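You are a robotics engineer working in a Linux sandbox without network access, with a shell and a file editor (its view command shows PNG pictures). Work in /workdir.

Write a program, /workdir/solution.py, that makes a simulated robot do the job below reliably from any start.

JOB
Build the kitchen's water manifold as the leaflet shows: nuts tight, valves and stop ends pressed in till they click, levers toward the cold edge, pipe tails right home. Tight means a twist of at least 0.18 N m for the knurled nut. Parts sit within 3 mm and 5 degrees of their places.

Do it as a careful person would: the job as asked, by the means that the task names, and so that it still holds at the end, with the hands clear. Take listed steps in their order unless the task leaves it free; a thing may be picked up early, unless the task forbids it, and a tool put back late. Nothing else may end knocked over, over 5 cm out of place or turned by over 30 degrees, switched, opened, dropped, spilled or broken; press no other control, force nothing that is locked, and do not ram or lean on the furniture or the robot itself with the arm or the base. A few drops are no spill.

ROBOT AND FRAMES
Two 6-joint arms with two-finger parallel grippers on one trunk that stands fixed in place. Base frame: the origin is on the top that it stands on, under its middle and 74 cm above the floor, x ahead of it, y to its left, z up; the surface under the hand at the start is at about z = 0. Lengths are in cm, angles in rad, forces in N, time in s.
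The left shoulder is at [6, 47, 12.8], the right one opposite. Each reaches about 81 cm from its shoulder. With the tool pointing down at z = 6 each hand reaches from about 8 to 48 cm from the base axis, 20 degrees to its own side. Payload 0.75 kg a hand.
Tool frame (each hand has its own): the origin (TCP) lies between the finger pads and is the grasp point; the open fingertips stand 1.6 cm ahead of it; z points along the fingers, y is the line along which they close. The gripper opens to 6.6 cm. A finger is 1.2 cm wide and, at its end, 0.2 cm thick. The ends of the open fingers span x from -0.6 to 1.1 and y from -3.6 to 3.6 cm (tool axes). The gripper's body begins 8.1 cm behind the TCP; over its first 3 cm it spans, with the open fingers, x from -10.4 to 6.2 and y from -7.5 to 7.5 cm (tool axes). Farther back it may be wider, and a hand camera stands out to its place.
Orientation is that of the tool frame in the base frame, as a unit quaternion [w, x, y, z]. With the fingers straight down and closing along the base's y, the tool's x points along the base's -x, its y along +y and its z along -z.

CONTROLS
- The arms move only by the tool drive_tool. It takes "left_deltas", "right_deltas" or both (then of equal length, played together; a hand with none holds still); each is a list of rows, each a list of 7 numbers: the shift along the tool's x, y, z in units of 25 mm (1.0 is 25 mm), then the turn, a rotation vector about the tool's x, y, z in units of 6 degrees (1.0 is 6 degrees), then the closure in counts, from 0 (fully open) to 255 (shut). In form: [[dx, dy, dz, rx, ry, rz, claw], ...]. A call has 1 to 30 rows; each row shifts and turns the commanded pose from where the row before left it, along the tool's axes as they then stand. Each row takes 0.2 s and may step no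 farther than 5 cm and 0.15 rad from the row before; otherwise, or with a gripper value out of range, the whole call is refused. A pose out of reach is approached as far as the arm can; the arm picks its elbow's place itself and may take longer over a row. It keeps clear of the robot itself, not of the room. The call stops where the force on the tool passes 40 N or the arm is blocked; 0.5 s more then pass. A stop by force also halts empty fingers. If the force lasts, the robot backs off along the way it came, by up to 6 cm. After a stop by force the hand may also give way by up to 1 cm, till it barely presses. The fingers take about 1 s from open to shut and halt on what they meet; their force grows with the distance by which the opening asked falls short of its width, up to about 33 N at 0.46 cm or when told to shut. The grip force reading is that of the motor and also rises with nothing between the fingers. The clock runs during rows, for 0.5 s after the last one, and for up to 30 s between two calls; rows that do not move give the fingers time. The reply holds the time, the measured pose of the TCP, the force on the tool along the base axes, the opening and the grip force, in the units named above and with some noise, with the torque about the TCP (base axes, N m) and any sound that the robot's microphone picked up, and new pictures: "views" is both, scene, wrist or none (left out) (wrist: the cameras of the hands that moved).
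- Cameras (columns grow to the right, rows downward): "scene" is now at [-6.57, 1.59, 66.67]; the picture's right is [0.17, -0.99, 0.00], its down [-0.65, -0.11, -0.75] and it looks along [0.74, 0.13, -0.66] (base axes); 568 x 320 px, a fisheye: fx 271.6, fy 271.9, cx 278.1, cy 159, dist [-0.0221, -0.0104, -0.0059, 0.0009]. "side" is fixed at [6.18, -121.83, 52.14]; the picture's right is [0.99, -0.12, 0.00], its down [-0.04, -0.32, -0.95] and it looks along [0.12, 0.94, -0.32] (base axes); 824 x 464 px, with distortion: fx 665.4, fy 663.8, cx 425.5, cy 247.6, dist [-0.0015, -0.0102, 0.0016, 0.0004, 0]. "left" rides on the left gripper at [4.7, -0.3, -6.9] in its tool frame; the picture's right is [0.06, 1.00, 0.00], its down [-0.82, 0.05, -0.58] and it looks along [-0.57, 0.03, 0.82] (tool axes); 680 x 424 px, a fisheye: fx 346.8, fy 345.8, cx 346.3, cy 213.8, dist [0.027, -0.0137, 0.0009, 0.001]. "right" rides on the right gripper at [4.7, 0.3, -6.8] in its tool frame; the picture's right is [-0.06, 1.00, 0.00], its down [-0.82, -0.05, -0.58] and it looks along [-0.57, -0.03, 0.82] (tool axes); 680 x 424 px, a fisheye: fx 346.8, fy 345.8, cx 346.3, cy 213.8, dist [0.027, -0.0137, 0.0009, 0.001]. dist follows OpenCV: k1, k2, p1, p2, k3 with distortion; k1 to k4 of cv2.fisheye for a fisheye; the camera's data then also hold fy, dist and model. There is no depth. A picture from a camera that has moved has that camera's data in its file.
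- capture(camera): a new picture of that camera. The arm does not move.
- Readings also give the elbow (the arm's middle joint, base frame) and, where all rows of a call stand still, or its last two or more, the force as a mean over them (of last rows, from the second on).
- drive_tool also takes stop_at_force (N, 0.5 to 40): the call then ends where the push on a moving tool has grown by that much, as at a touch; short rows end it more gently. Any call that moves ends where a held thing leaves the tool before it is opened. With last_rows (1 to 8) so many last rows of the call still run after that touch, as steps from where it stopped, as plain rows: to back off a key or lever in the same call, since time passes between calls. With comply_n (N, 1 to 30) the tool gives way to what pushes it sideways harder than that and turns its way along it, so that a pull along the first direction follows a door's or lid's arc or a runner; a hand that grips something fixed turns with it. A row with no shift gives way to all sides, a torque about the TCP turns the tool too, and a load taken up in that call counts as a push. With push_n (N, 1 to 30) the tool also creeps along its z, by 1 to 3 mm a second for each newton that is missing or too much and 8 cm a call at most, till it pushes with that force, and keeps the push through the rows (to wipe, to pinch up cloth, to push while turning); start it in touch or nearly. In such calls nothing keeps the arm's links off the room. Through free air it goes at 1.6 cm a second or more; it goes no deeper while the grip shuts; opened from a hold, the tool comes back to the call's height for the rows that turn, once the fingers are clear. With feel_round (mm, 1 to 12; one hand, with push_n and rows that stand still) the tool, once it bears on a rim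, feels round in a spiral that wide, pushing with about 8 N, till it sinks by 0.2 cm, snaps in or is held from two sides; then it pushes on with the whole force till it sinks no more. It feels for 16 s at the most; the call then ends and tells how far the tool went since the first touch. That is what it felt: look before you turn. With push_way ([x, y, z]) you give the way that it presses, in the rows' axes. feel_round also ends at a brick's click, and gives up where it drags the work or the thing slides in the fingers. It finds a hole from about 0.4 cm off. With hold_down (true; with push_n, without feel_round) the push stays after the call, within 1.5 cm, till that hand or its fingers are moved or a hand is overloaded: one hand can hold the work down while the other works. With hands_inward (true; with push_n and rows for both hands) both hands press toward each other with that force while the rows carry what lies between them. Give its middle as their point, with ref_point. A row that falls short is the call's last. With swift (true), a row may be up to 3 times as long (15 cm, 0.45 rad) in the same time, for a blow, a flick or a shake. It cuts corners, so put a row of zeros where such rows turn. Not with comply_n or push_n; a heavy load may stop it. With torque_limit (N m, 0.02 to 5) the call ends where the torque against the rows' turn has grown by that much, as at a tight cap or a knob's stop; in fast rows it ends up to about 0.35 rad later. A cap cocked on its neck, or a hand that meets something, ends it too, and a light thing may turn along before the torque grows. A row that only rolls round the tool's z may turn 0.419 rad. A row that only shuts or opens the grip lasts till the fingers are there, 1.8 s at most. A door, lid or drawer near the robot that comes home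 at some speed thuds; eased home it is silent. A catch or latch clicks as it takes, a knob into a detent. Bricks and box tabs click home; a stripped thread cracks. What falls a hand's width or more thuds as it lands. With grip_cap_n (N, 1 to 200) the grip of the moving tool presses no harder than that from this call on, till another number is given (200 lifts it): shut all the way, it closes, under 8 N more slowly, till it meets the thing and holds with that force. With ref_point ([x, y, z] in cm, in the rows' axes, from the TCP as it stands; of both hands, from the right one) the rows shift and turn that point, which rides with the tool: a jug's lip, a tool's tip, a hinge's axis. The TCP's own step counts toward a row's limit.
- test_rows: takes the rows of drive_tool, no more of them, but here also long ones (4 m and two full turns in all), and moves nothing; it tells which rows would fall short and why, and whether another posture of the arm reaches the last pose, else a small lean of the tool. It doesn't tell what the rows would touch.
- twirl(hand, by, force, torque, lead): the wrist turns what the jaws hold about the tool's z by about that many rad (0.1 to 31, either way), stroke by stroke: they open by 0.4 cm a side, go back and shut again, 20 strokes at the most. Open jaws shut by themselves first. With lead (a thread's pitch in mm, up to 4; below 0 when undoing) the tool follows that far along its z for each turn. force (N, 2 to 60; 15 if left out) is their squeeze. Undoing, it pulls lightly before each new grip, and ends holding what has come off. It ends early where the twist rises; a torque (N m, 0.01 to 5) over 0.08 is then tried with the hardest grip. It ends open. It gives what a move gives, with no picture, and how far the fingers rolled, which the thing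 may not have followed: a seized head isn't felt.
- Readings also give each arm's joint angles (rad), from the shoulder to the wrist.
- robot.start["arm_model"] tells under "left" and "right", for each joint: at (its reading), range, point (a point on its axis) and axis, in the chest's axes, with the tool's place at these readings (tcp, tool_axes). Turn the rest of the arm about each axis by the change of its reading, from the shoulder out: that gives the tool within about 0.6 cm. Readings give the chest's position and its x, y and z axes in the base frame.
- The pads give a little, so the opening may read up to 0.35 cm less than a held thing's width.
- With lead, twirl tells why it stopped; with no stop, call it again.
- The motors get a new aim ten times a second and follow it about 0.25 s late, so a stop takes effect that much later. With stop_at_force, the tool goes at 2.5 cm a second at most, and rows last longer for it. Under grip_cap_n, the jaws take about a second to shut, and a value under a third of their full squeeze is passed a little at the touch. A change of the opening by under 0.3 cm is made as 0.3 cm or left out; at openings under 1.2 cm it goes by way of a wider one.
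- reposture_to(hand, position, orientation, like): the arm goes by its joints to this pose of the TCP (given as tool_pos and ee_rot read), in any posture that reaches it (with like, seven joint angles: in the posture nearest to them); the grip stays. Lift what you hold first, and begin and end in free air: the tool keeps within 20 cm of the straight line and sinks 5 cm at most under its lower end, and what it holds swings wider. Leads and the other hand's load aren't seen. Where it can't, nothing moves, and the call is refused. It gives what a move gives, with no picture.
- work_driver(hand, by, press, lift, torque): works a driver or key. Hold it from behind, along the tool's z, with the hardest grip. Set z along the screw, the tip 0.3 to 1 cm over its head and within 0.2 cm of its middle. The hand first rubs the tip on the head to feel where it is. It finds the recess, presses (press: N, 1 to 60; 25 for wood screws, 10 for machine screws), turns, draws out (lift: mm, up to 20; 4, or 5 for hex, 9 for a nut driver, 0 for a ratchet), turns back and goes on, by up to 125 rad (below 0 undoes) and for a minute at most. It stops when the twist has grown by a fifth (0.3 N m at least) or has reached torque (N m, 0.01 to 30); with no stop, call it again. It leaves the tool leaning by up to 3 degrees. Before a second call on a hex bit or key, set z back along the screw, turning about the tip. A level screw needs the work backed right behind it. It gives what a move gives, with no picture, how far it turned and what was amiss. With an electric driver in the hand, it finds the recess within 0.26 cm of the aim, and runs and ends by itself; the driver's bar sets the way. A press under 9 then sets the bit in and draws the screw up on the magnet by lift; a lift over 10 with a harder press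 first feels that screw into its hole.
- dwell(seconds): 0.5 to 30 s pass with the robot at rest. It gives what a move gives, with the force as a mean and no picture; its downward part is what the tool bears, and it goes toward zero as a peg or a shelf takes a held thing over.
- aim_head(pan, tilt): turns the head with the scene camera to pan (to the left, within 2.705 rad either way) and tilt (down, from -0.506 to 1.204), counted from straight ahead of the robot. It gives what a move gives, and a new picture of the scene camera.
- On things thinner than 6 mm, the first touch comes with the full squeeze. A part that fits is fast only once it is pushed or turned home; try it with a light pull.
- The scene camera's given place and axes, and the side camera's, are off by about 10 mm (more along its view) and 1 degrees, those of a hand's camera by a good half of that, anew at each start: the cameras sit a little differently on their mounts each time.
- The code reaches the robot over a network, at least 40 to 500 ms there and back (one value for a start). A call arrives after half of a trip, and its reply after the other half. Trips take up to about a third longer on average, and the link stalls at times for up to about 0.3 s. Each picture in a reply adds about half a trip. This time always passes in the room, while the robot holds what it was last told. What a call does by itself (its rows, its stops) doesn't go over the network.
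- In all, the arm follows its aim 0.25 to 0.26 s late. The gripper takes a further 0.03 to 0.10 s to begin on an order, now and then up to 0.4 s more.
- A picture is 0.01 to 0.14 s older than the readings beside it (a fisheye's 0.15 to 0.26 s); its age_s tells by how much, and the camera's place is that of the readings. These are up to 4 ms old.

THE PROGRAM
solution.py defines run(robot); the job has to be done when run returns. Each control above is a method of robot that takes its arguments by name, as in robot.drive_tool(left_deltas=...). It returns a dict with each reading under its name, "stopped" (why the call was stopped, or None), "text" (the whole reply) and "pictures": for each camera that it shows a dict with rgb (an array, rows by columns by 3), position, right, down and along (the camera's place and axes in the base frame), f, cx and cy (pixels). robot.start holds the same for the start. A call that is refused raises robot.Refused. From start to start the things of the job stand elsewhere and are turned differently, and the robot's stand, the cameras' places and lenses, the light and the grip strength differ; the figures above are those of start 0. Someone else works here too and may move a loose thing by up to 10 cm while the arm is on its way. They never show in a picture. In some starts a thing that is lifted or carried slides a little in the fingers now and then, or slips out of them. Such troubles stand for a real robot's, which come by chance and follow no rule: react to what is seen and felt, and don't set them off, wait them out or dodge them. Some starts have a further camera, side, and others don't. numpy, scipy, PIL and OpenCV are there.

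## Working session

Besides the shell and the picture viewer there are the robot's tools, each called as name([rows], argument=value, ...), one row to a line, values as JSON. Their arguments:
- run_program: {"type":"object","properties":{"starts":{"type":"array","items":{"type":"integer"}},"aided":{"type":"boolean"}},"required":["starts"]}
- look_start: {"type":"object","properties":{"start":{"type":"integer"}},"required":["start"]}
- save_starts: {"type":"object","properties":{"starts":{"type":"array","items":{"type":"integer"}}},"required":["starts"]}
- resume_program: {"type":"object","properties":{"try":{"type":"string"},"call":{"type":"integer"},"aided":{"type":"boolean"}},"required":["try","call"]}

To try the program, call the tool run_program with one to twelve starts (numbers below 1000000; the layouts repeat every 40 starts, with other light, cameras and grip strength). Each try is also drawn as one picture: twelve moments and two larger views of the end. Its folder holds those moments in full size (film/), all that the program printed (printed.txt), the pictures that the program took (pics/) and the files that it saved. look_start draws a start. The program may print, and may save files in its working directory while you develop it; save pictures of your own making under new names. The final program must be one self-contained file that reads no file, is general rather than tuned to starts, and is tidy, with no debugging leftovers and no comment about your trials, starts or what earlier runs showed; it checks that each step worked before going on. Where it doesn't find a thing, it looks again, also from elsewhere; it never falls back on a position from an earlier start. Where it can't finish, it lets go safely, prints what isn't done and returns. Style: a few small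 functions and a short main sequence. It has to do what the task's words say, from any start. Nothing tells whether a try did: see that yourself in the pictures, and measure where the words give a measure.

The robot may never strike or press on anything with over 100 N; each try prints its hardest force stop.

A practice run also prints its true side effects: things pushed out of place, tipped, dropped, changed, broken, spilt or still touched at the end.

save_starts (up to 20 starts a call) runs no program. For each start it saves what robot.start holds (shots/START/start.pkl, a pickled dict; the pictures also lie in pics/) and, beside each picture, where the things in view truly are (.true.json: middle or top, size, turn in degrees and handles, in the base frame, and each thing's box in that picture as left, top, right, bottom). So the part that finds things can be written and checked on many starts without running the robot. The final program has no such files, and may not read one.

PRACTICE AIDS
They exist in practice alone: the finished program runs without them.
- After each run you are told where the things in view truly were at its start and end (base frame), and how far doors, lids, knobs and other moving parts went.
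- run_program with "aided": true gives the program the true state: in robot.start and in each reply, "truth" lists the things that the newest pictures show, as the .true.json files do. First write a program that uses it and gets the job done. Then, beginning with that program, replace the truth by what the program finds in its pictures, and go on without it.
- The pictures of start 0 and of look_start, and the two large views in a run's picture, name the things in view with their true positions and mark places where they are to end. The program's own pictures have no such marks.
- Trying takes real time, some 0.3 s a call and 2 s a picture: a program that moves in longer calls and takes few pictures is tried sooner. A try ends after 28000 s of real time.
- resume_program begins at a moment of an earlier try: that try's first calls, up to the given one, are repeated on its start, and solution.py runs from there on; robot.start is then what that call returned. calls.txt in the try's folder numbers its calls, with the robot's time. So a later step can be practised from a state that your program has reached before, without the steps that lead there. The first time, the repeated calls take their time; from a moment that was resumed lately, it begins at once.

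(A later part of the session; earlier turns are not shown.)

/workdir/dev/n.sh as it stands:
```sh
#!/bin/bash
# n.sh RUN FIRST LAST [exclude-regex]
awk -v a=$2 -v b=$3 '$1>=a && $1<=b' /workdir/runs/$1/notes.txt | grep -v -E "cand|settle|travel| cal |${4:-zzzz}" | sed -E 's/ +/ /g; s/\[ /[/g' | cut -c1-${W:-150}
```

run_program(starts=[81,82,83,84,85,86,88,90,97,100,105,114])

```text
start 81: the program ran to its end; ended at 2409 s after 1179 calls; force stops 0; side effects: none; picture: runs/028_start81/film.png
truly, at the start (base frame, cm): manifold wall plate middle [24.9, 11.1, 2.7], turned -171.0 degrees; hot manifold middle [27.5, 40.1, 3.4], turned -90.0 degrees; cold manifold middle [21.3, 50.5, 3.2], turned 83.0 degrees; pipe tail middle [26.0, -27.0, 4.3], turned 178.0 degrees; pipe tail middle [25.8, -32.4, 4.3], turned 178.0 degrees; pipe tail middle [32.8, -11.0, 4.3], turned 178.0 degrees; pipe tail middle [32.7, -16.4, 4.3], turned 178.0 degrees; pipe tail middle [32.5, -21.8, 4.3], turned 178.0 degrees; pipe tail middle [32.4, -27.2, 4.3], turned 178.0 degrees; bridge clamp middle [34.7, 53.7, 1.1], turned -96.0 degrees; bridge clamp middle [41.7, 49.4, 1.1], turned 120.0 degrees; red stem valve middle [19.5, -10.6, 4.2], turned -92.0 degrees; red stem valve middle [19.3, -16.0, 4.2], turned -92.0 degrees; red stem valve middle [19.2, -21.4, 4.2], turned -92.0 degrees; stop end middle [19.6, -26.8, 2.7], turned 178.0 degrees; blue stem valve middle [22.5, -39.6, 1.1], turned -62.0 degrees
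truly, at the end (base frame, cm): manifold wall plate middle [24.9, 11.1, 2.7], turned -171.0 degrees; hot manifold middle [27.1, 7.4, 3.6], turned -171.0 degrees; cold manifold middle [25.8, 15.3, 3.5], turned -171.0 degrees; pipe tail middle [23.1, 6.8, 11.8], turned -167.0 degrees; pipe tail middle [32.5, 8.3, 11.8], turned 79.0 degrees; pipe tail middle [31.3, 16.1, 11.8], turned 165.0 degrees; pipe tail middle [27.7, 7.4, 11.8], turned 178.0 degrees; pipe tail middle [21.7, 14.5, 11.8], turned 168.0 degrees; pipe tail middle [26.5, 15.4, 11.8], turned 61.0 degrees; bridge clamp middle [14.1, 9.4, 3.8], turned 100.0 degrees; bridge clamp middle [35.5, 12.9, 3.8], turned 100.0 degrees; red stem valve middle [32.4, 8.9, 7.3], turned -170.0 degrees; red stem valve middle [27.7, 8.0, 7.3], turned -171.0 degrees; red stem valve middle [23.0, 7.3, 7.3], turned -171.0 degrees; stop end middle [18.3, 6.0, 5.8], turned 161.0 degrees; blue stem valve middle [21.7, 15.1, 7.3], turned -170.0 degrees
Trying again: the blue valve is not home
Trying again: the right arm does not reach its place
Trying again: the pipe does not go in
Trying again: the pipe has slid in the fingers
The manifold is built.
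calls 1179 cpu 289

start 82: the program ran to its end; ended at 2508 s after 1201 calls; force stops 2, the hardest at 40 N; side effects: none; picture: runs/028_start82/film.png
truly, at the start (base frame, cm): manifold wall plate middle [22.6, 9.5, 2.7], turned 175.0 degrees; hot manifold middle [27.5, 40.1, 3.4], turned -90.0 degrees; cold manifold middle [20.7, 40.1, 3.4], turned -90.0 degrees; pipe tail middle [26.5, -27.9, 4.3], turned 180.0 degrees; pipe tail middle [26.5, -33.3, 4.3], turned 180.0 degrees; pipe tail middle [32.9, -11.7, 4.3], turned 180.0 degrees; pipe tail middle [32.9, -17.1, 4.3], turned 180.0 degrees; pipe tail middle [32.9, -22.5, 4.3], turned 180.0 degrees; pipe tail middle [32.9, -27.9, 4.3], turned 180.0 degrees; bridge clamp middle [33.7, 30.3, 1.1], turned 74.0 degrees; bridge clamp middle [39.9, 46.1, 1.5], turned -90.0 degrees; red stem valve middle [16.9, -3.9, 1.1], turned -128.0 degrees; red stem valve middle [19.5, -17.1, 4.2], turned -90.0 degrees; red stem valve middle [19.5, -22.5, 4.2], turned -90.0 degrees; stop end middle [20.1, -27.9, 2.7], turned 180.0 degrees; blue stem valve middle [14.8, -34.1, 1.3], turned -26.0 degrees
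truly, at the end (base frame, cm): manifold wall plate middle [22.5, 9.5, 2.7], turned 175.0 degrees; hot manifold middle [23.8, 5.4, 3.5], turned 175.0 degrees; cold manifold middle [24.4, 13.4, 3.5], turned 176.0 degrees; pipe tail middle [24.5, 5.3, 11.8], turned -164.0 degrees; pipe tail middle [29.3, 4.9, 11.8], turned 7.0 degrees; pipe tail middle [29.9, 13.0, 11.8], turned -177.0 degrees; pipe tail middle [19.8, 5.7, 11.8], turned -14.0 degrees; pipe tail middle [20.4, 13.5, 11.9], turned -173.0 degrees; pipe tail middle [25.1, 13.2, 11.8], turned 174.0 degrees; bridge clamp middle [11.7, 10.5, 3.8], turned 86.0 degrees; bridge clamp middle [33.4, 8.7, 3.8], turned -95.0 degrees; red stem valve middle [19.8, 6.3, 7.3], turned 175.0 degrees; red stem valve middle [29.4, 5.5, 7.3], turned 176.0 degrees; red stem valve middle [24.6, 5.9, 7.3], turned 176.0 degrees; stop end middle [15.0, 6.1, 5.8], turned -86.0 degrees; blue stem valve middle [20.4, 14.2, 7.4], turned 176.0 degrees
Trying again: the nut is not home
Trying again: the left arm stopped in row 1 (left hand): the force on the 
Trying again: the right arm stopped in row 2 (right hand): the force on th
Trying again: the right arm does not reach its place
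Trying again: no stop end is to be had
The manifold is built.
calls 1201 cpu 337

start 83: the program ran to its end; ended at 2222 s after 1128 calls; force stops 1, the hardest at 40 N; side effects: none; picture: runs/028_start83/film.png
truly, at the start (base frame, cm): manifold wall plate middle [33.4, 3.8, 2.7], turned -86.0 degrees; hot manifold middle [32.5, 35.1, 3.4], turned -90.0 degrees; cold manifold middle [25.7, 35.1, 3.4], turned -90.0 degrees; pipe tail middle [31.5, -32.9, 4.3], turned 180.0 degrees; pipe tail middle [31.5, -38.3, 4.3], turned 180.0 degrees; pipe tail middle [37.9, -16.7, 4.3], turned 180.0 degrees; pipe tail middle [37.9, -22.1, 4.3], turned 180.0 degrees; pipe tail middle [37.9, -27.5, 4.3], turned 180.0 degrees; pipe tail middle [37.9, -32.9, 4.3], turned 180.0 degrees; bridge clamp middle [39.5, 41.1, 1.5], turned -90.0 degrees; bridge clamp middle [46.2, 42.1, 1.5], turned -112.0 degrees; red stem valve middle [24.5, -16.7, 4.2], turned -90.0 degrees; red stem valve middle [24.5, -22.1, 4.2], turned -90.0 degrees; red stem valve middle [24.5, -27.5, 4.2], turned -90.0 degrees; stop end middle [25.1, -32.9, 2.7], turned 180.0 degrees; blue stem valve middle [22.8, -47.3, 1.1], turned -92.0 degrees
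truly, at the end (base frame, cm): manifold wall plate middle [33.4, 3.9, 2.7], turned -86.0 degrees; hot manifold middle [37.2, 5.8, 3.6], turned -86.0 degrees; cold manifold middle [29.3, 5.2, 3.5], turned -86.0 degrees; pipe tail middle [29.2, 5.9, 11.8], turned -126.0 degrees; pipe tail middle [29.6, 1.1, 11.8], turned 81.0 degrees; pipe tail middle [36.7, 11.1, 11.9], turned -107.0 degrees; pipe tail middle [37.1, 6.4, 11.8], turned -149.0 degrees; pipe tail middle [37.5, 1.7, 11.8], turned 47.0 degrees; pipe tail middle [28.8, 10.5, 11.8], turned -105.0 degrees; bridge clamp middle [34.3, -6.8, 3.8], turned -176.0 degrees; bridge clamp middle [32.5, 14.7, 3.8], turned -179.0 degrees; red stem valve middle [36.6, 6.4, 7.3], turned -87.0 degrees; red stem valve middle [36.2, 11.2, 7.3], turned -84.0 degrees; red stem valve middle [37.0, 1.7, 7.3], turned -85.0 degrees; stop end middle [30.0, -3.7, 5.8], turned -143.0 degrees; blue stem valve middle [29.1, 1.1, 7.3], turned -85.0 degrees
Trying again: the right arm does not get to its place
The manifold is built.
calls 1128 cpu 241

start 84: the program ran to its end; ended at 2613 s after 1235 calls; force stops 1, the hardest at 41 N; side effects: none; picture: runs/028_start84/film.png
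truly, at the start (base frame, cm): manifold wall plate middle [20.1, -1.0, 2.7], turned -1.0 degrees; hot manifold middle [27.2, 40.1, 3.3], turned 82.0 degrees; cold manifold middle [21.1, 37.4, 3.4], turned -88.0 degrees; pipe tail middle [26.5, -32.9, 4.3], turned 180.0 degrees; pipe tail middle [26.5, -38.3, 4.3], turned 180.0 degrees; pipe tail middle [32.9, -16.7, 4.3], turned 180.0 degrees; pipe tail middle [32.9, -22.1, 4.3], turned 180.0 degrees; pipe tail middle [32.9, -27.5, 4.3], turned 180.0 degrees; pipe tail middle [32.9, -32.9, 4.3], turned 180.0 degrees; bridge clamp middle [34.5, 41.1, 1.5], turned -90.0 degrees; bridge clamp middle [42.1, 46.4, 1.1], turned -93.0 degrees; red stem valve middle [19.5, -16.7, 4.2], turned -90.0 degrees; red stem valve middle [19.5, -22.1, 4.2], turned -90.0 degrees; red stem valve middle [19.5, -27.5, 4.2], turned -90.0 degrees; stop end middle [20.1, -32.9, 2.7], turned 180.0 degrees; blue stem valve middle [19.6, -43.4, 1.1], turned 60.0 degrees
truly, at the end (base frame, cm): manifold wall plate middle [20.1, -0.9, 2.7], turned -1.0 degrees; hot manifold middle [18.6, 3.2, 3.6], turned -1.0 degrees; cold manifold middle [18.4, -4.8, 3.5], turned -1.0 degrees; pipe tail middle [17.7, -4.8, 11.8], turned -139.0 degrees; pipe tail middle [12.9, -4.7, 11.8], turned -117.0 degrees; pipe tail middle [22.6, 3.1, 11.8], turned -159.0 degrees; pipe tail middle [17.9, 3.2, 11.8], turned -126.0 degrees; pipe tail middle [13.0, 3.3, 11.8], turned -127.0 degrees; pipe tail middle [22.5, -4.9, 11.8], turned -154.0 degrees; bridge clamp middle [30.9, -1.0, 3.8], turned -92.0 degrees; bridge clamp middle [9.3, -0.7, 3.8], turned -91.0 degrees; red stem valve middle [13.0, 2.8, 7.3], turned -1.0 degrees; red stem valve middle [17.8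, 2.7, 7.3], turned -2.0 degrees; red stem valve middle [22.6, 2.6, 7.3], turned -1.0 degrees; stop end middle [27.3, -5.0, 5.8], turned 167.0 degrees; blue stem valve middle [12.9, -5.2, 7.3], turned -1.0 degrees
Trying again: the hot manifold has slid in the fingers
Trying again: the red valve has slid in the fingers
Trying again: the left arm stopped in row 4 (left hand): the force on the 
Trying again: the blue valve has slid in the fingers
Trying again: the blue valve is not home
The manifold is built.
calls 1235 cpu 267

start 85: the program ran to its end; ended at 2547 s after 1265 calls; force stops 2, the hardest at 40 N; side effects: none; picture: runs/028_start85/film.png
truly, at the start (base frame, cm): manifold wall plate middle [22.9, 4.5, 2.7], turned -19.0 degrees; hot manifold middle [32.2, 34.5, 3.4], turned 91.0 degrees; cold manifold middle [24.8, 40.7, 3.3], turned -82.0 degrees; pipe tail middle [31.5, -32.9, 4.3], turned 180.0 degrees; pipe tail middle [31.5, -38.3, 4.3], turned 180.0 degrees; pipe tail middle [37.9, -16.7, 4.3], turned 180.0 degrees; pipe tail middle [37.9, -22.1, 4.3], turned 180.0 degrees; pipe tail middle [37.9, -27.5, 4.3], turned 180.0 degrees; pipe tail middle [37.9, -32.9, 4.3], turned 180.0 degrees; bridge clamp middle [39.5, 41.1, 1.5], turned -90.0 degrees; bridge clamp middle [44.9, 41.1, 1.5], turned -90.0 degrees; red stem valve middle [24.5, -16.7, 4.2], turned -90.0 degrees; red stem valve middle [24.5, -22.1, 4.2], turned -90.0 degrees; red stem valve middle [24.5, -27.5, 4.2], turned -90.0 degrees; stop end middle [25.1, -32.9, 2.7], turned 180.0 degrees; blue stem valve middle [26.2, -44.2, 1.4], turned 79.0 degrees
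truly, at the end (base frame, cm): manifold wall plate middle [22.9, 4.6, 2.7], turned -19.0 degrees; hot manifold middle [22.8, 8.9, 3.6], turned -19.0 degrees; cold manifold middle [20.1, 1.4, 3.6], turned -19.0 degrees; pipe tail middle [22.0, 9.0, 11.8], turned -149.0 degrees; pipe tail middle [14.9, 3.2, 11.8], turned -131.0 degrees; pipe tail middle [24.0, 0.0, 11.8], turned -143.0 degrees; pipe tail middle [19.4, 1.6, 11.8], turned -99.0 degrees; pipe tail middle [26.6, 7.3, 11.8], turned -29.0 degrees; pipe tail middle [17.5, 10.7, 11.8], turned -121.0 degrees; bridge clamp middle [12.8, 8.1, 3.8], turned -109.0 degrees; bridge clamp middle [33.1, 1.0, 3.8], turned -117.0 degrees; red stem valve middle [17.3, 10.2, 7.3], turned -20.0 degrees; red stem valve middle [26.4, 6.9, 7.3], turned -19.0 degrees; red stem valve middle [21.9, 8.6, 7.3], turned -19.0 degrees; stop end middle [28.5, -1.5, 5.8], turned 164.0 degrees; blue stem valve middle [19.3, 1.1, 7.3], turned -19.0 degrees
Trying again: the fingers missed the clamp
Trying again: the red valve is not home
The manifold is built.
calls 1265 cpu 304

start 86: the program ran to its end; ended at 2187 s after 1023 calls; force stops 0; side effects: none; picture: runs/028_start86/film.png
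truly, at the start (base frame, cm): manifold wall plate middle [28.6, 7.0, 2.7], turned 7.0 degrees; hot manifold middle [32.5, 35.1, 3.4], turned -90.0 degrees; cold manifold middle [25.7, 35.1, 3.4], turned -90.0 degrees; pipe tail middle [31.5, -32.9, 4.3], turned 180.0 degrees; pipe tail middle [31.5, -38.3, 4.3], turned 180.0 degrees; pipe tail middle [37.9, -16.7, 4.3], turned 180.0 degrees; pipe tail middle [37.9, -22.1, 4.3], turned 180.0 degrees; pipe tail middle [37.9, -27.5, 4.3], turned 180.0 degrees; pipe tail middle [37.9, -32.9, 4.3], turned 180.0 degrees; bridge clamp middle [39.5, 41.1, 1.5], turned -90.0 degrees; bridge clamp middle [47.2, 49.4, 0.7], turned 113.0 degrees; red stem valve middle [24.5, -16.7, 4.2], turned -90.0 degrees; red stem valve middle [24.5, -22.1, 4.2], turned -90.0 degrees; red stem valve middle [24.5, -27.5, 4.2], turned -90.0 degrees; stop end middle [25.1, -32.9, 2.7], turned 180.0 degrees; blue stem valve middle [21.9, -45.4, 1.1], turned -94.0 degrees
truly, at the end (base frame, cm): manifold wall plate middle [28.6, 7.0, 2.7], turned 7.0 degrees; hot manifold middle [26.6, 10.7, 3.5], turned 7.0 degrees; cold manifold middle [27.6, 2.8, 3.5], turned 7.0 degrees; pipe tail middle [30.5, 11.0, 11.8], turned -125.0 degrees; pipe tail middle [31.5, 3.1, 11.8], turned 18.0 degrees; pipe tail middle [26.8, 2.7, 11.8], turned -8.0 degrees; pipe tail middle [22.1, 2.1, 11.8], turned -131.0 degrees; pipe tail middle [21.0, 9.8, 11.8], turned -61.0 degrees; pipe tail middle [25.8, 10.5, 11.8], turned -102.0 degrees; bridge clamp middle [17.9, 5.7, 3.8], turned -83.0 degrees; bridge clamp middle [39.3, 8.4, 3.8], turned 97.0 degrees; red stem valve middle [30.6, 10.6, 7.3], turned 7.0 degrees; red stem valve middle [25.9, 10.0,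 7.3], turned 8.0 degrees; red stem valve middle [21.1, 9.4, 7.3], turned 9.0 degrees; stop end middle [35.4, 11.8, 5.8], turned -180.0 degrees; blue stem valve middle [22.1, 1.5, 7.3], turned 7.0 degrees
Trying again: the red valve has slid in the fingers
The manifold is built.
calls 1023 cpu 230

start 88: the program ran to its end; ended at 2454 s after 1125 calls; force stops 2, the hardest at 50 N; side effects: none; picture: runs/028_start88/film.png
truly, at the start (base frame, cm): manifold wall plate middle [27.0, 8.0, 2.7], turned -90.0 degrees; hot manifold middle [27.5, 40.1, 3.4], turned -90.0 degrees; cold manifold middle [20.7, 40.1, 3.4], turned -90.0 degrees; pipe tail middle [26.5, -27.9, 4.3], turned 180.0 degrees; pipe tail middle [26.5, -33.3, 4.3], turned 180.0 degrees; pipe tail middle [32.9, -11.7, 4.3], turned 180.0 degrees; pipe tail middle [32.9, -17.1, 4.3], turned 180.0 degrees; pipe tail middle [32.9, -22.5, 4.3], turned 180.0 degrees; pipe tail middle [32.9, -27.9, 4.3], turned 180.0 degrees; bridge clamp middle [33.2, 44.5, 1.5], turned -75.0 degrees; bridge clamp middle [42.1, 54.9, 0.7], turned 127.0 degrees; red stem valve middle [15.1, -3.0, 1.1], turned -176.0 degrees; red stem valve middle [19.5, -17.1, 4.2], turned -90.0 degrees; red stem valve middle [19.5, -22.5, 4.2], turned -90.0 degrees; stop end middle [20.1, -27.9, 2.7], turned 180.0 degrees; blue stem valve middle [18.8, -38.0, 1.3], turned 90.0 degrees
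truly, at the end (base frame, cm): manifold wall plate middle [26.8, 8.2, 2.7], turned -91.0 degrees; hot manifold middle [30.9, 9.7, 3.5], turned -91.0 degrees; cold manifold middle [22.9, 9.8, 3.5], turned -90.0 degrees; pipe tail middle [26.4, -26.9, 4.3], turned 178.0 degrees; pipe tail middle [26.3, -32.3, 4.3], turned 178.0 degrees; pipe tail middle [33.3, -10.8, 4.3], turned 178.0 degrees; pipe tail middle [33.1, -16.2, 4.3], turned 178.0 degrees; pipe tail middle [33.0, -21.6, 4.3], turned 178.0 degrees; pipe tail middle [32.8, -27.0, 4.3], turned 178.0 degrees; bridge clamp middle [26.7, -2.6, 3.8], turned -2.0 degrees; bridge clamp middle [26.9, 18.9, 3.8], turned 179.0 degrees; red stem valve middle [30.3, 5.5, 7.3], turned -92.0 degrees; red stem valve middle [30.4, 15.2, 7.3], turned -90.0 degrees; red stem valve middle [30.3, 10.4, 7.3], turned -92.0 degrees; stop end middle [20.1, -26.7, 2.7], turned 179.0 degrees; blue stem valve middle [18.8, -37.1, 1.3], turned 110.0 degrees
Trying again: the right arm stopped in row 5 (right hand): the force on th
Trying again: the right arm stopped in row 1 (right hand): the force on th
Trying again: the fingers missed the blue valve
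Trying again: the blue valve slipped out of the fingers
Trying again: no blue valve is to be had
Trying again: no blue valve is to be had
Trying again: no blue valve is to be had
Trying again: no blue valve is to be had
Trying again: no blue valve is to be had
Not fitted: blue valve, stop end, stop end, pipe, pipe, pipe, pipe, pipe, pipe
calls 1125 cpu 337

start 90: the program ran to its end; ended at 2611 s after 1131 calls; force stops 0; side effects: none; picture: runs/028_start90/film.png
truly, at the start (base frame, cm): manifold wall plate middle [28.4, -1.7, 2.7], turned -96.0 degrees; hot manifold middle [33.3, 32.1, 3.4], turned -79.0 degrees; cold manifold middle [25.7, 30.1, 3.4], turned -90.0 degrees; pipe tail middle [31.3, -37.4, 4.3], turned 179.0 degrees; pipe tail middle [31.2, -42.8, 4.3], turned 179.0 degrees; pipe tail middle [37.9, -21.3, 4.3], turned 179.0 degrees; pipe tail middle [37.9, -26.7, 4.3], turned 179.0 degrees; pipe tail middle [37.8, -32.1, 4.3], turned 179.0 degrees; pipe tail middle [37.7, -37.5, 4.3], turned 179.0 degrees; bridge clamp middle [45.7, 45.1, 1.1], turned 8.0 degrees; bridge clamp middle [44.9, 36.1, 1.5], turned -90.0 degrees; red stem valve middle [24.6, -21.1, 4.2], turned -91.0 degrees; red stem valve middle [24.5, -26.5, 4.2], turned -91.0 degrees; red stem valve middle [24.4, -31.9, 4.2], turned -91.0 degrees; stop end middle [24.9, -37.3, 2.7], turned 179.0 degrees; blue stem valve middle [19.2, -45.9, 1.4], turned -161.0 degrees
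truly, at the end (base frame, cm): manifold wall plate middle [28.4, -1.6, 2.7], turned -95.0 degrees; hot manifold middle [32.5, -0.5, 3.5], turned -95.0 degrees; cold manifold middle [24.5, 0.3, 3.5], turned -96.0 degrees; pipe tail middle [24.6, 1.1, 11.8], turned -122.0 degrees; pipe tail middle [32.5, 0.2, 11.8], turned 70.0 degrees; pipe tail middle [25.0, 5.8, 11.8], turned -138.0 degrees; pipe tail middle [32.1, -4.5, 11.8], turned -156.0 degrees; pipe tail middle [33.0, 5.0, 11.8], turned -134.0 degrees; pipe tail middle [24.2, -3.7, 11.8], turned -119.0 degrees; bridge clamp middle [27.3, -12.4, 3.8], turned 174.0 degrees; bridge clamp middle [29.3, 9.0, 3.8], turned -5.0 degrees; red stem valve middle [31.6, -4.5, 7.3], turned -95.0 degrees; red stem valve middle [32.5, 5.1, 7.3], turned -95.0 degrees; red stem valve middle [32.0, 0.3, 7.3], turned -95.0 degrees; stop end middle [23.7, -8.5, 5.8], turned -141.0 degrees; blue stem valve middle [23.6, -3.6, 7.3], turned -98.0 degrees
Trying again: the fingers missed the clamp
Trying again: the red valve has slid in the fingers
Trying again: the red valve has slid in the fingers
Trying again: the blue valve is not where it was
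The manifold is built.
calls 1131 cpu 282

start 97: the program ran to its end; ended at 2418 s after 1010 calls; force stops 4, the hardest at 54 N; side effects: none; picture: runs/028_start97/film.png
truly, at the start (base frame, cm): manifold wall plate middle [31.0, -5.5, 2.7], turned -84.0 degrees; hot manifold middle [32.5, 25.1, 3.4], turned -90.0 degrees; cold manifold middle [25.7, 25.1, 3.4], turned -90.0 degrees; pipe tail middle [31.5, -42.9, 4.3], turned 180.0 degrees; pipe tail middle [31.5, -48.3, 4.3], turned 180.0 degrees; pipe tail middle [37.9, -26.7, 4.3], turned 180.0 degrees; pipe tail middle [37.9, -32.1, 4.3], turned 180.0 degrees; pipe tail middle [37.9, -37.5, 4.3], turned 180.0 degrees; pipe tail middle [37.9, -42.9, 4.3], turned 180.0 degrees; bridge clamp middle [42.2, 27.7, 1.5], turned -20.0 degrees; bridge clamp middle [48.3, 37.1, 1.1], turned -161.0 degrees; red stem valve middle [24.5, -26.7, 4.2], turned -90.0 degrees; red stem valve middle [24.5, -32.1, 4.2], turned -90.0 degrees; red stem valve middle [24.5, -37.5, 4.2], turned -90.0 degrees; stop end middle [25.1, -42.9, 2.7], turned 180.0 degrees; blue stem valve middle [20.6, -52.1, 1.3], turned -10.0 degrees
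truly, at the end (base frame, cm): manifold wall plate middle [31.0, -5.5, 2.7], turned -84.0 degrees; hot manifold middle [34.7, -3.4, 3.5], turned -83.0 degrees; cold manifold middle [26.8, -4.4, 3.6], turned -84.0 degrees; pipe tail middle [31.5, -42.9, 4.3], turned 180.0 degrees; pipe tail middle [31.5, -48.3, 4.3], turned 180.0 degrees; pipe tail middle [37.9, -26.7, 4.3], turned 180.0 degrees; pipe tail middle [37.9, -32.1, 4.3], turned 180.0 degrees; pipe tail middle [37.9, -37.5, 4.3], turned 180.0 degrees; pipe tail middle [37.9, -42.9, 4.3], turned 180.0 degrees; bridge clamp middle [29.7, 5.2, 3.8], turned 7.0 degrees; bridge clamp middle [32.1, -16.2, 3.8], turned 7.0 degrees; red stem valve middle [33.5, 2.0, 7.4], turned -84.0 degrees; red stem valve middle [34.1, -2.7, 7.3], turned -84.0 degrees; red stem valve middle [34.6, -7.6, 7.3], turned -84.0 degrees; stop end middle [25.1, -42.9, 2.7], turned 180.0 degrees; blue stem valve middle [20.5, -52.1, 1.1], turned -12.0 degrees
Trying again: the right arm stopped in row 5 (right hand): the force on th
Trying again: no blue valve is to be had
Trying again: no blue valve is to be had
Trying again: no blue valve is to be had
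Trying again: no blue valve is to be had
Trying again: the right arm stopped in row 5 (right hand): the force on th
Trying again: the right arm stopped in row 5 (right hand): the force on th
Trying again: the right arm stopped in row 5 (right hand): the force on th
Trying again: no blue valve is to be had
Not fitted: blue valve, stop end, stop end, pipe, pipe, pipe, pipe, pipe, pipe
calls 1010 cpu 340

start 100: the program ran to its end; ended at 3189 s after 1296 calls; force stops 0; side effects: none; picture: runs/028_start100/film.png
truly, at the start (base frame, cm): manifold wall plate middle [29.9, 2.2, 2.7], turned -11.0 degrees; hot manifold middle [32.5, 35.1, 3.4], turned -90.0 degrees; cold manifold middle [23.7, 41.9, 3.4], turned -107.0 degrees; pipe tail middle [31.5, -32.9, 4.3], turned 180.0 degrees; pipe tail middle [31.5, -38.3, 4.3], turned 180.0 degrees; pipe tail middle [37.9, -16.7, 4.3], turned 180.0 degrees; pipe tail middle [37.9, -22.1, 4.3], turned 180.0 degrees; pipe tail middle [37.9, -27.5, 4.3], turned 180.0 degrees; pipe tail middle [37.9, -32.9, 4.3], turned 180.0 degrees; bridge clamp middle [48.1, 46.7, 1.1], turned 164.0 degrees; bridge clamp middle [48.0, 38.3, 1.1], turned -24.0 degrees; red stem valve middle [24.5, -16.7, 4.2], turned -90.0 degrees; red stem valve middle [24.5, -22.1, 4.2], turned -90.0 degrees; red stem valve middle [24.5, -27.5, 4.2], turned -90.0 degrees; stop end middle [25.1, -32.9, 2.7], turned 180.0 degrees; blue stem valve middle [24.4, -45.0, 1.4], turned 60.0 degrees
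truly, at the end (base frame, cm): manifold wall plate middle [29.8, 2.4, 2.7], turned -10.0 degrees; hot manifold middle [28.9, 6.6, 3.6], turned -10.0 degrees; cold manifold middle [27.6, -1.2, 3.6], turned -10.0 degrees; pipe tail middle [31.5, -32.9, 4.3], turned 180.0 degrees; pipe tail middle [31.5, -38.3, 4.3], turned 180.0 degrees; pipe tail middle [37.9, -16.7, 4.3], turned 180.0 degrees; pipe tail middle [37.9, -22.1, 4.3], turned 180.0 degrees; pipe tail middle [37.9, -27.5, 4.3], turned 180.0 degrees; pipe tail middle [37.9, -32.9, 4.3], turned 180.0 degrees; bridge clamp middle [19.2, 4.3, 3.8], turned 80.0 degrees; bridge clamp middle [40.5, 0.6, 3.8], turned -108.0 degrees; red stem valve middle [32.8, 5.4, 7.3], turned -9.0 degrees; red stem valve middle [23.3, 2.7, 1.9], turned -99.0 degrees; red stem valve middle [28.0, 6.2, 7.3], turned -10.0 degrees; stop end middle [25.1, -32.9, 2.7], turned 180.0 degrees; blue stem valve middle [22.0, -0.8, 7.3], turned -9.0 degrees
Trying again: no cold manifold is to be had
Trying again: no cold manifold is to be had
Trying again: the red valve has slid in the fingers
Trying again: the rack is not where it was
Trying again: the red valve does not go in
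Trying again: the red valve is not in its seat
Trying again: the blue valve has slid in the fingers
Trying again: the blue valve is not home
Trying again: no red valve is to be had
Trying again: no red valve is to be had
Trying again: no red valve is to be had
Trying again: no red valve is to be had
Trying again: no red valve is to be had
Trying again: no red valve is to be had
Trying again: no red valve is to be had
Trying again: no red valve is to be had
Trying again: no red valve is to be had
Not fitted: red valve, stop end, stop end, pipe, pipe, pipe, pipe, pipe, pipe
calls 1296 cpu 581

start 105: the program ran to its end; ended at 2546 s after 1248 calls; force stops 0; side effects: none; picture: runs/028_start105/film.png
truly, at the start (base frame, cm): manifold wall plate middle [27.2, 4.2, 2.7], turned -5.0 degrees; hot manifold middle [32.5, 35.2, 3.4], turned -90.0 degrees; cold manifold middle [23.2, 44.4, 3.3], turned -70.0 degrees; pipe tail middle [31.5, -32.9, 4.3], turned -180.0 degrees; pipe tail middle [31.5, -38.3, 4.3], turned -180.0 degrees; pipe tail middle [37.9, -16.7, 4.3], turned -180.0 degrees; pipe tail middle [37.9, -22.1, 4.3], turned -180.0 degrees; pipe tail middle [37.9, -27.5, 4.3], turned -180.0 degrees; pipe tail middle [37.9, -32.9, 4.3], turned -180.0 degrees; bridge clamp middle [39.5, 48.4, 1.1], turned 112.0 degrees; bridge clamp middle [44.9, 41.1, 1.5], turned -90.0 degrees; red stem valve middle [24.5, -16.7, 4.2], turned -90.0 degrees; red stem valve middle [24.5, -22.1, 4.2], turned -90.0 degrees; red stem valve middle [24.5, -27.5, 4.2], turned -90.0 degrees; stop end middle [25.1, -32.9, 2.7], turned -180.0 degrees; blue stem valve middle [20.7, -48.2, 1.1], turned -128.0 degrees
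truly, at the end (base frame, cm): manifold wall plate middle [27.1, 4.2, 2.7], turned -5.0 degrees; hot manifold middle [25.7, 8.2, 3.5], turned -5.0 degrees; cold manifold middle [25.0, 0.4, 3.5], turned -5.0 degrees; pipe tail middle [24.3, 0.5, 11.8], turned -128.0 degrees; pipe tail middle [29.7, 7.8, 11.8], turned -82.0 degrees; pipe tail middle [25.0, 8.2, 11.8], turned -159.0 degrees; pipe tail middle [19.5, 0.8, 11.8], turned -130.0 degrees; pipe tail middle [20.2, 8.7, 11.8], turned 21.0 degrees; pipe tail middle [29.0, 0.0, 11.8], turned -156.0 degrees; bridge clamp middle [16.3, 5.0, 3.8], turned 85.0 degrees; bridge clamp middle [37.8, 3.2, 3.8], turned -95.0 degrees; red stem valve middle [29.7, 7.3, 7.3], turned -7.0 degrees; red stem valve middle [24.9, 7.7, 7.3], turned -5.0 degrees; red stem valve middle [20.2, 8.2, 7.3], turned -3.0 degrees; stop end middle [34.6, 7.5, 5.8], turned 92.0 degrees; blue stem valve middle [19.5, 0.3, 7.3], turned -3.0 degrees
Trying again: the fingers missed the clamp
Trying again: the nut slipped out of the fingers
Trying again: the nut slipped out of the fingers
Trying again: the left arm stopped in row 2 (left hand): the held thing le
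Trying again: the right arm does not reach its place
Trying again: the right arm does not reach its place
Trying again: the stop end is out of reach
The manifold is built.
calls 1248 cpu 365

start 114: the program ran to its end; ended at 2661 s after 1103 calls; force stops 0; side effects: none; picture: runs/028_start114/film.png
truly, at the start (base frame, cm): manifold wall plate middle [31.6, 1.0, 2.7], turned -9.0 degrees; hot manifold middle [32.5, 35.2, 3.4], turned -90.0 degrees; cold manifold middle [28.4, 39.6, 3.3], turned 90.0 degrees; pipe tail middle [31.5, -32.9, 4.3], turned -180.0 degrees; pipe tail middle [31.5, -38.3, 4.3], turned -180.0 degrees; pipe tail middle [37.9, -16.7, 4.3], turned -180.0 degrees; pipe tail middle [37.9, -22.1, 4.3], turned -180.0 degrees; pipe tail middle [37.9, -27.5, 4.3], turned -180.0 degrees; pipe tail middle [37.9, -32.9, 4.3], turned -180.0 degrees; bridge clamp middle [39.8, 49.5, 1.1], turned -55.0 degrees; bridge clamp middle [47.1, 37.4, 1.1], turned 147.0 degrees; red stem valve middle [24.5, -16.7, 4.2], turned -90.0 degrees; red stem valve middle [24.5, -22.1, 4.2], turned -90.0 degrees; red stem valve middle [24.5, -27.5, 4.2], turned -90.0 degrees; stop end middle [25.1, -32.9, 2.7], turned -180.0 degrees; blue stem valve middle [25.4, -49.0, 1.1], turned -28.0 degrees
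truly, at the end (base frame, cm): manifold wall plate middle [31.4, 1.5, 2.7], turned -7.0 degrees; hot manifold middle [29.9, 5.7, 3.8], turned -7.0 degrees; cold manifold middle [29.0, -2.2, 3.8], turned -7.0 degrees; pipe tail middle [31.5, -32.9, 4.3], turned -180.0 degrees; pipe tail middle [31.5, -38.3, 4.3], turned -180.0 degrees; pipe tail middle [37.9, -16.7, 4.3], turned -180.0 degrees; pipe tail middle [37.9, -22.1, 4.3], turned -180.0 degrees; pipe tail middle [37.9, -27.5, 4.3], turned -180.0 degrees; pipe tail middle [37.9, -32.9, 4.3], turned -180.0 degrees; bridge clamp middle [42.0, 0.1, 3.8], turned 87.0 degrees; bridge clamp middle [20.7, 2.9, 4.2], turned -97.0 degrees; red stem valve middle [24.5, -16.7, 4.2], turned -90.0 degrees; red stem valve middle [24.5, -22.1, 4.2], turned -90.0 degrees; red stem valve middle [24.5, -27.5, 4.2], turned -90.0 degrees; stop end middle [25.1, -32.9, 2.7], turned -180.0 degrees; blue stem valve middle [25.4, -49.0, 1.1], turned -28.0 degrees
Trying again: the fingers missed the clamp
Trying again: the clamp does not go in
Trying again: the clamp does not go in
Trying again: the clamp does not go in
Trying again: the clamp does not go in
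Trying again: the clamp does not go in
Trying again: the nut slipped out of the fingers
Trying again: the nut does not go in
Trying again: the left arm does not get to its place
Trying again: the nut does not go in
Trying again: the nut is out of reach
Trying again: the nut is out of reach
Trying again: the nut is out of reach
Trying again: the nut is out of reach
Trying again: the nut is out of reach
Not fitted: nut, nut, red valve, red valve, red valve, blue valve, blue valve, blue valve, stop end, stop end, pipe, pipe, pipe, pipe, pipe, pipe
calls 1103 cpu 362
```

```bash
cd /workdir; ls runs/028_start85 | grep -v "^ck" | head; ls runs/028_start85/film | head -20
for s in 81 82 83 84 85 86 88 90 97 100 105 114; do echo == $s; grep -E "MISHAP" runs/028_start$s/notes.txt | cut -c1-130; done
```

```text
cal.pkl
calls.txt
film
film.png
log.pkl
notes.txt
pics
printed.txt
solution.py
00_0s.png
01_61s.png
02_123s.png
03_223s.png
04_343s.png
05_558s.png
06_895s.png
07_1114s.png
08_1400s.png
09_1726s.png
10_2129s.png
11_2547s.png
== 81
488 MISHAP the blue valve is not home
775 MISHAP the right arm does not reach its place
1066 MISHAP the pipe does not go in
1072 MISHAP the pipe has slid in the fingers
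== 82
282 MISHAP the nut is not home
472 MISHAP the left arm stopped in row 1 (left hand): the force on the tool passed its limit at 40 N (the readings are from after 
585 MISHAP the right arm stopped in row 2 (right hand): the force on the tool passed its limit at 40 N (the readings are from afte
876 MISHAP the right arm does not reach its place
926 MISHAP no stop end is to be had
== 83
513 MISHAP the right arm does not get to its place
== 84
68 MISHAP the hot manifold has slid in the fingers
568 MISHAP the red valve has slid in the fingers
808 MISHAP the left arm stopped in row 4 (left hand): the force on the tool passed its limit at 41 N (the readings are from after 
839 MISHAP the blue valve has slid in the fingers
905 MISHAP the blue valve is not home
== 85
179 MISHAP the fingers missed the clamp
568 MISHAP the red valve is not home
== 86
446 MISHAP the red valve has slid in the fingers
== 88
807 MISHAP the right arm stopped in row 5 (right hand): the force on the tool passed its limit at 50 N (the readings are from afte
852 MISHAP the right arm stopped in row 1 (right hand): the force on the tool passed its limit at 42 N (the readings are from afte
900 MISHAP the fingers missed the blue valve
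946 MISHAP the blue valve slipped out of the fingers
984 MISHAP no blue valve is to be had
1018 MISHAP no blue valve is to be had
1052 MISHAP no blue valve is to be had
1086 MISHAP no blue valve is to be had
1121 MISHAP no blue valve is to be had
== 90
170 MISHAP the fingers missed the clamp
554 MISHAP the red valve has slid in the fingers
573 MISHAP the red valve has slid in the fingers
764 MISHAP the blue valve is not where it was
== 97
693 MISHAP the right arm stopped in row 5 (right hand): the force on the tool passed its limit at 47 N (the readings are from afte
731 MISHAP no blue valve is to be had
766 MISHAP no blue valve is to be had
800 MISHAP no blue valve is to be had
835 MISHAP no blue valve is to be had
877 MISHAP the right arm stopped in row 5 (right hand): the force on the tool passed its limit at 51 N (the readings are from afte
924 MISHAP the right arm stopped in row 5 (right hand): the force on the tool passed its limit at 54 N (the readings are from afte
968 MISHAP the right arm stopped in row 5 (right hand): the force on the tool passed its limit at 51 N (the readings are from afte
1006 MISHAP no blue valve is to be had
== 100
95 MISHAP no cold manifold is to be had
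132 MISHAP no cold manifold is to be had
561 MISHAP the red valve has slid in the fingers
568 MISHAP the rack is not where it was
621 MISHAP the red valve does not go in
684 MISHAP the red valve is not in its seat
884 MISHAP the blue valve has slid in the fingers
953 MISHAP the blue valve is not home
1014 MISHAP no red valve is to be had
1051 MISHAP no red valve is to be had
1085 MISHAP no red valve is to be had
1121 MISHAP no red valve is to be had
1155 MISHAP no red valve is to be had
1189 MISHAP no red valve is to be had
1224 MISHAP no red valve is to be had
1258 MISHAP no red valve is to be had
1292 MISHAP no red valve is to be had
== 105
186 MISHAP the fingers missed the clamp
451 MISHAP the nut slipped out of the fingers
522 MISHAP the nut slipped out of the fingers
524 MISHAP the left arm stopped in row 2 (left hand): the held thing left the tool; the commanded pose is now the measured one
844 MISHAP the right arm does not reach its place
884 MISHAP the right arm does not reach its place
902 MISHAP the stop end is out of reach
== 114
178 MISHAP the fingers missed the clamp
288 MISHAP the clamp does not go in
354 MISHAP the clamp does not go in
472 MISHAP the clamp does not go in
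534 MISHAP the clamp does not go in
591 MISHAP the clamp does not go in
727 MISHAP the nut slipped out of the fingers
833 MISHAP the nut does not go in
858 MISHAP the left arm does not get to its place
917 MISHAP the nut does not go in
961 MISHAP the nut is out of reach
997 MISHAP the nut is out of reach
1031 MISHAP the nut is out of reach
1065 MISHAP the nut is out of reach
1099 MISHAP the nut is out of reach
```

```bash
cd /workdir; for s in 81 82 83 84 85 86 90 105; do echo == $s; grep RESULT runs/028_start$s/notes.txt | python3 -c "
import sys,re
last={}
for l in sys.stdin:
    m=re.match(r'(\d+) RESULT (.*?) (-?[\d.]+) (-?[\d.]+) ([\d.]+) (\d+) \[(.*)\]',l)
    last[(m[2],m[3],m[4])]=(m[1],float(m[5]),[float(x) for x in m[7].split()])
for k,(n,s,v) in last.items():
    rnd=k[0] in('nut','pipe','stop end')
    if max(abs(v[0]),abs(v[1]))>2.5 or (abs(v[2])>2 and not rnd) or max(map(abs,v[3:]))>.2 or s<.5: print(n,k,s,v)
"; done
```

```text
== 81
282 ('nut', '-10.8', '0') 0.56 [-0.34, 0.11, -0.07, -0.06, 0.16, 0.41]
382 ('nut', '10.8', '0') 0.61 [-0.05, -0.01, 0.15, -0.04, 0.04, 0.26]
1111 ('pipe', '-7.2', '4.0') 0.79 [-0.19, -0.57, 0.07, -0.44, -0.1, -0.28]
== 82
363 ('nut', '-10.8', '0') 0.62 [-0.19, -0.16, 0.01, 0.05, 0.07, 0.32]
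464 ('nut', '10.8', '0') 0.62 [-0.19, -0.13, -0.17, 0.02, 0.02, 0.29]
685 ('red valve', '-7.2', '4.0') 0.75 [-2.74, 0.32, 1.52, 0.03, -0.02, 0.17]
736 ('red valve', '-2.4', '4.0') 0.75 [-1.97, 0.23, 0.53, -0.0, -0.09, 0.21]
811 ('red valve', '2.4', '4.0') 0.77 [0.95, -0.02, 0.44, 0.0, -0.04, 0.21]
861 ('blue valve', '2.4', '-4.0') 0.75 [-0.85, -0.14, 0.43, 0.02, -0.11, 0.24]
== 83
241 ('clamp', '10.8', '0') 0.85 [0.07, -0.45, -0.43, 0.21, 0.0, -0.08]
351 ('nut', '-10.8', '0') 0.7 [-0.12, 0.16, 0.19, 0.02, -0.01, 0.36]
494 ('nut', '10.8', '0') 0.67 [-0.16, -0.05, 0.1, 0.04, 0.09, 0.35]
577 ('blue valve', '-2.4', '-4.0') 0.65 [1.59, -0.5, 1.0, 0.12, -0.07, 0.34]
626 ('blue valve', '-7.2', '-4.0') 0.73 [2.07, 1.82, -0.03, 0.1, -0.08, 0.33]
660 ('red valve', '-2.4', '4.0') 0.67 [-0.42, 1.81, -0.84, 0.08, -0.21, 0.31]
692 ('red valve', '2.4', '4.0') 0.72 [0.57, 1.76, 1.17, 0.04, -0.14, 0.28]
740 ('blue valve', '2.4', '-4.0') 0.71 [0.46, -0.56, 0.4, 0.06, -0.1, 0.3]
821 ('red valve', '-7.2', '4.0') 0.75 [1.56, 0.22, 0.52, 0.08, -0.08, 0.36]
970 ('pipe', '-7.2', '-4.0') 0.89 [1.01, 0.37, 0.04, 0.34, -0.24, 0.22]
1052 ('pipe', '2.4', '4.0') 0.77 [0.13, 0.26, -0.05, 0.13, -0.35, 0.23]
== 84
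305 ('nut', '10.8', '0') 0.54 [0.35, 0.02, -0.03, -0.11, -0.1, 0.24]
== 85
364 ('nut', '-10.8', '0') 0.56 [0.33, 0.1, -0.11, -0.08, -0.14, 0.21]
700 ('red valve', '2.4', '4.0') 0.73 [1.19, -0.66, 0.81, 0.0, -0.24, 0.24]
1101 ('pipe', '2.4', '4.0') 0.82 [0.92, 0.32, -0.07, -0.04, -0.38, 0.02]
== 86
312 ('nut', '10.8', '0') 0.56 [0.21, 0.1, -0.04, -0.05, -0.04, 0.24]
582 ('red valve', '-7.2', '4.0') 0.71 [0.58, -1.76, 2.31, 0.05, -0.1, 0.08]
621 ('blue valve', '2.4', '-4.0') 0.74 [1.41, -0.54, 0.55, 0.02, -0.1, 0.23]
659 ('blue valve', '-2.4', '-4.0') 0.71 [-0.37, 0.25, 0.78, -0.0, -0.15, 0.22]
940 ('pipe', '2.4', '-4.0') 0.88 [0.54, 0.1, 0.04, -0.19, -0.21, 0.14]
== 90
399 ('nut', '-10.8', '0') 0.7 [-0.25, 0.15, -0.09, 0.09, -0.03, 0.39]
== 105
355 ('nut', '10.8', '0') 0.61 [0.19, 0.07, 0.09, 0.02, -0.05, 0.24]
702 ('red valve', '-7.2', '4.0') 0.77 [1.22, -1.39, 2.08, 0.01, -0.08, 0.0]
1045 ('pipe', '-2.4', '4.0') 0.83 [0.2, -0.09, -0.01, -0.07, -0.12, -0.21]
```

View /workdir/runs/028_start85/film.png

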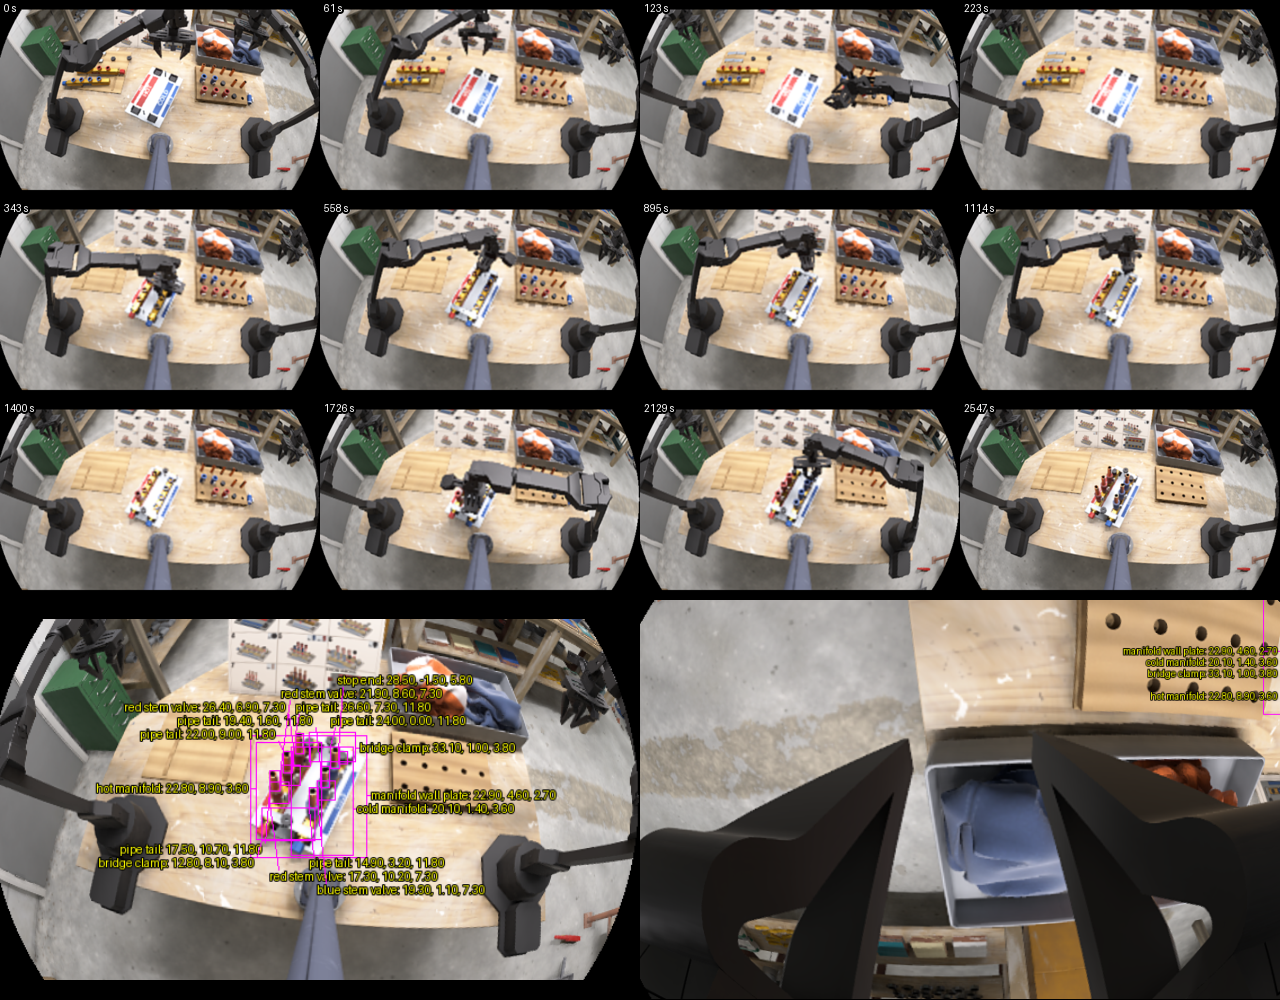

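```bash
cd /workdir; grep -E "RESULT (clamp|nut)|plan (clamp|nut)" runs/028_start85/notes.txt | cut -c1-140; cd dev; W=120 ./n.sh 028_start85 365 520 | grep -E "stroke|twists|pull|back|lower" | tail -42
```

```text
143 plan clamp 0.06 left lean 0.1 [13.26  8.1   3.16] False
169 RESULT clamp -10.8 0 0.85 50 [ 0.03  0.19 -0.2   0.05 -0.02 -0.04]
169 plan clamp 0.09 left lean 0.3 [33.7   0.99  3.13] False
216 plan clamp 0.07 left lean 0.3 [33.7   0.99  3.13] False
255 RESULT clamp 10.8 0 0.92 55 [ 0.    0.1  -0.01  0.08  0.02 -0.05]
255 plan nut 0.02 left lean 0.45 [13.13  8.05  4.43] False
364 RESULT nut -10.8 0 0.56 49 [ 0.33  0.1  -0.11 -0.08 -0.14  0.21]
364 plan nut 0.02 left lean 0.5 [33.68  1.01  4.36] False
495 RESULT nut 10.8 0 0.69 50 [ 0.01  0.03  0.17  0.01 -0.04  0.05]
385 lower 0.0 [0.23 -0.24 -0.39 0.2 -0.01 1.2 ] [2.7 -3.9 0.8] 
386 lower 0.0 [0.27 0.23 -0.22 0.08 0.04 1.02] [3.2 -3.8 3.7] 
387 lower 0.0 [0.25 0.34 -0.22 0.06 0.05 1. ] [3.4 -4.4 8.9] 
392 pull 0.82 [0.6 -1.2 -6.4]
405 lower 0.0 [-0.03 0.03 -0.03 0.17 -0.02 1.21] [4.6 -8.5 2.5] 
406 lower 0.0 [-0.16 0.13 -0.02 0.15 -0.03 1.09] [1.6 -2.6 17.1] 
407 lower 8.0 [-0.29 0.22 0.14 0.11 -0.04 1.06] [4.4 -7.7 19.7] 
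412 pull -0.01 [4. -7.8 -7.6]
413 pull -0.0 [3.8 -8. -8.6]
423 back [0.11 0.12 0.12 -0.06 0.07 0.22]
427 stroke [-0.25 0.36 -0.09 -0.05 0.01 0.39] 0.05 2.31 False 5.6
435 back [-0.15 0.18 -0.05 0.16 0.09 -0.11]
439 stroke [-0.33 0.14 -0.26 0.14 0.02 0.04] 0.09 2.31 False 5.59
443 back [-0.52 0.63 -0.23 0.27 0.02 0.03]
447 stroke [-0.92 -0.13 -0.55 0.27 -0.01 0.17] 0.04 2.31 False 5.6
457 back [-0.17 -0.4 -0.11 -0.2 0.05 -0.26]
461 stroke [-0.38 -0.33 -0.32 -0.28 -0.16 -0.13] 0.07 2.31 False 5.59
468 back [0.16 0.37 -0.04 0.22 0.02 -0.38]
472 stroke [0.43 0.24 0.09 0.29 -0.07 -0.35] -0.01 2.31 False 5.6
482 back [-0.09 -0.31 0.29 -0.05 0.34 0.46]
485 stroke [0.59 -0.37 -0.12 -0.25 0.02 0.52] -0.05 2.4 True 0.94
490 twists [0. 0. 0.06 0.17 0.26 0.43 0.51] 2.42
516 lower 0.0 [0.05 0.01 -0.13 0.02 -0. 1.79] [1.2 2.4 1.9] 
517 lower 0.0 [-0.2 -0.08 -0.07 0.06 -0.04 1.26] [0.7 7.3 0.5] 
518 lower 0.0 [0.36 0.17 0.07 0.02 0.06 1.01] [4.4 22.7 7.9] 
519 lower 0.0 [0.53 0.18 -0.04 0.03 0.07 0.99] [3.6 20.6 8.6] 
520 lower 8.0 [0.28 0.1 -0.06 -0.01 -0.01 0.73] [0.4 8.4 7.7] 
```

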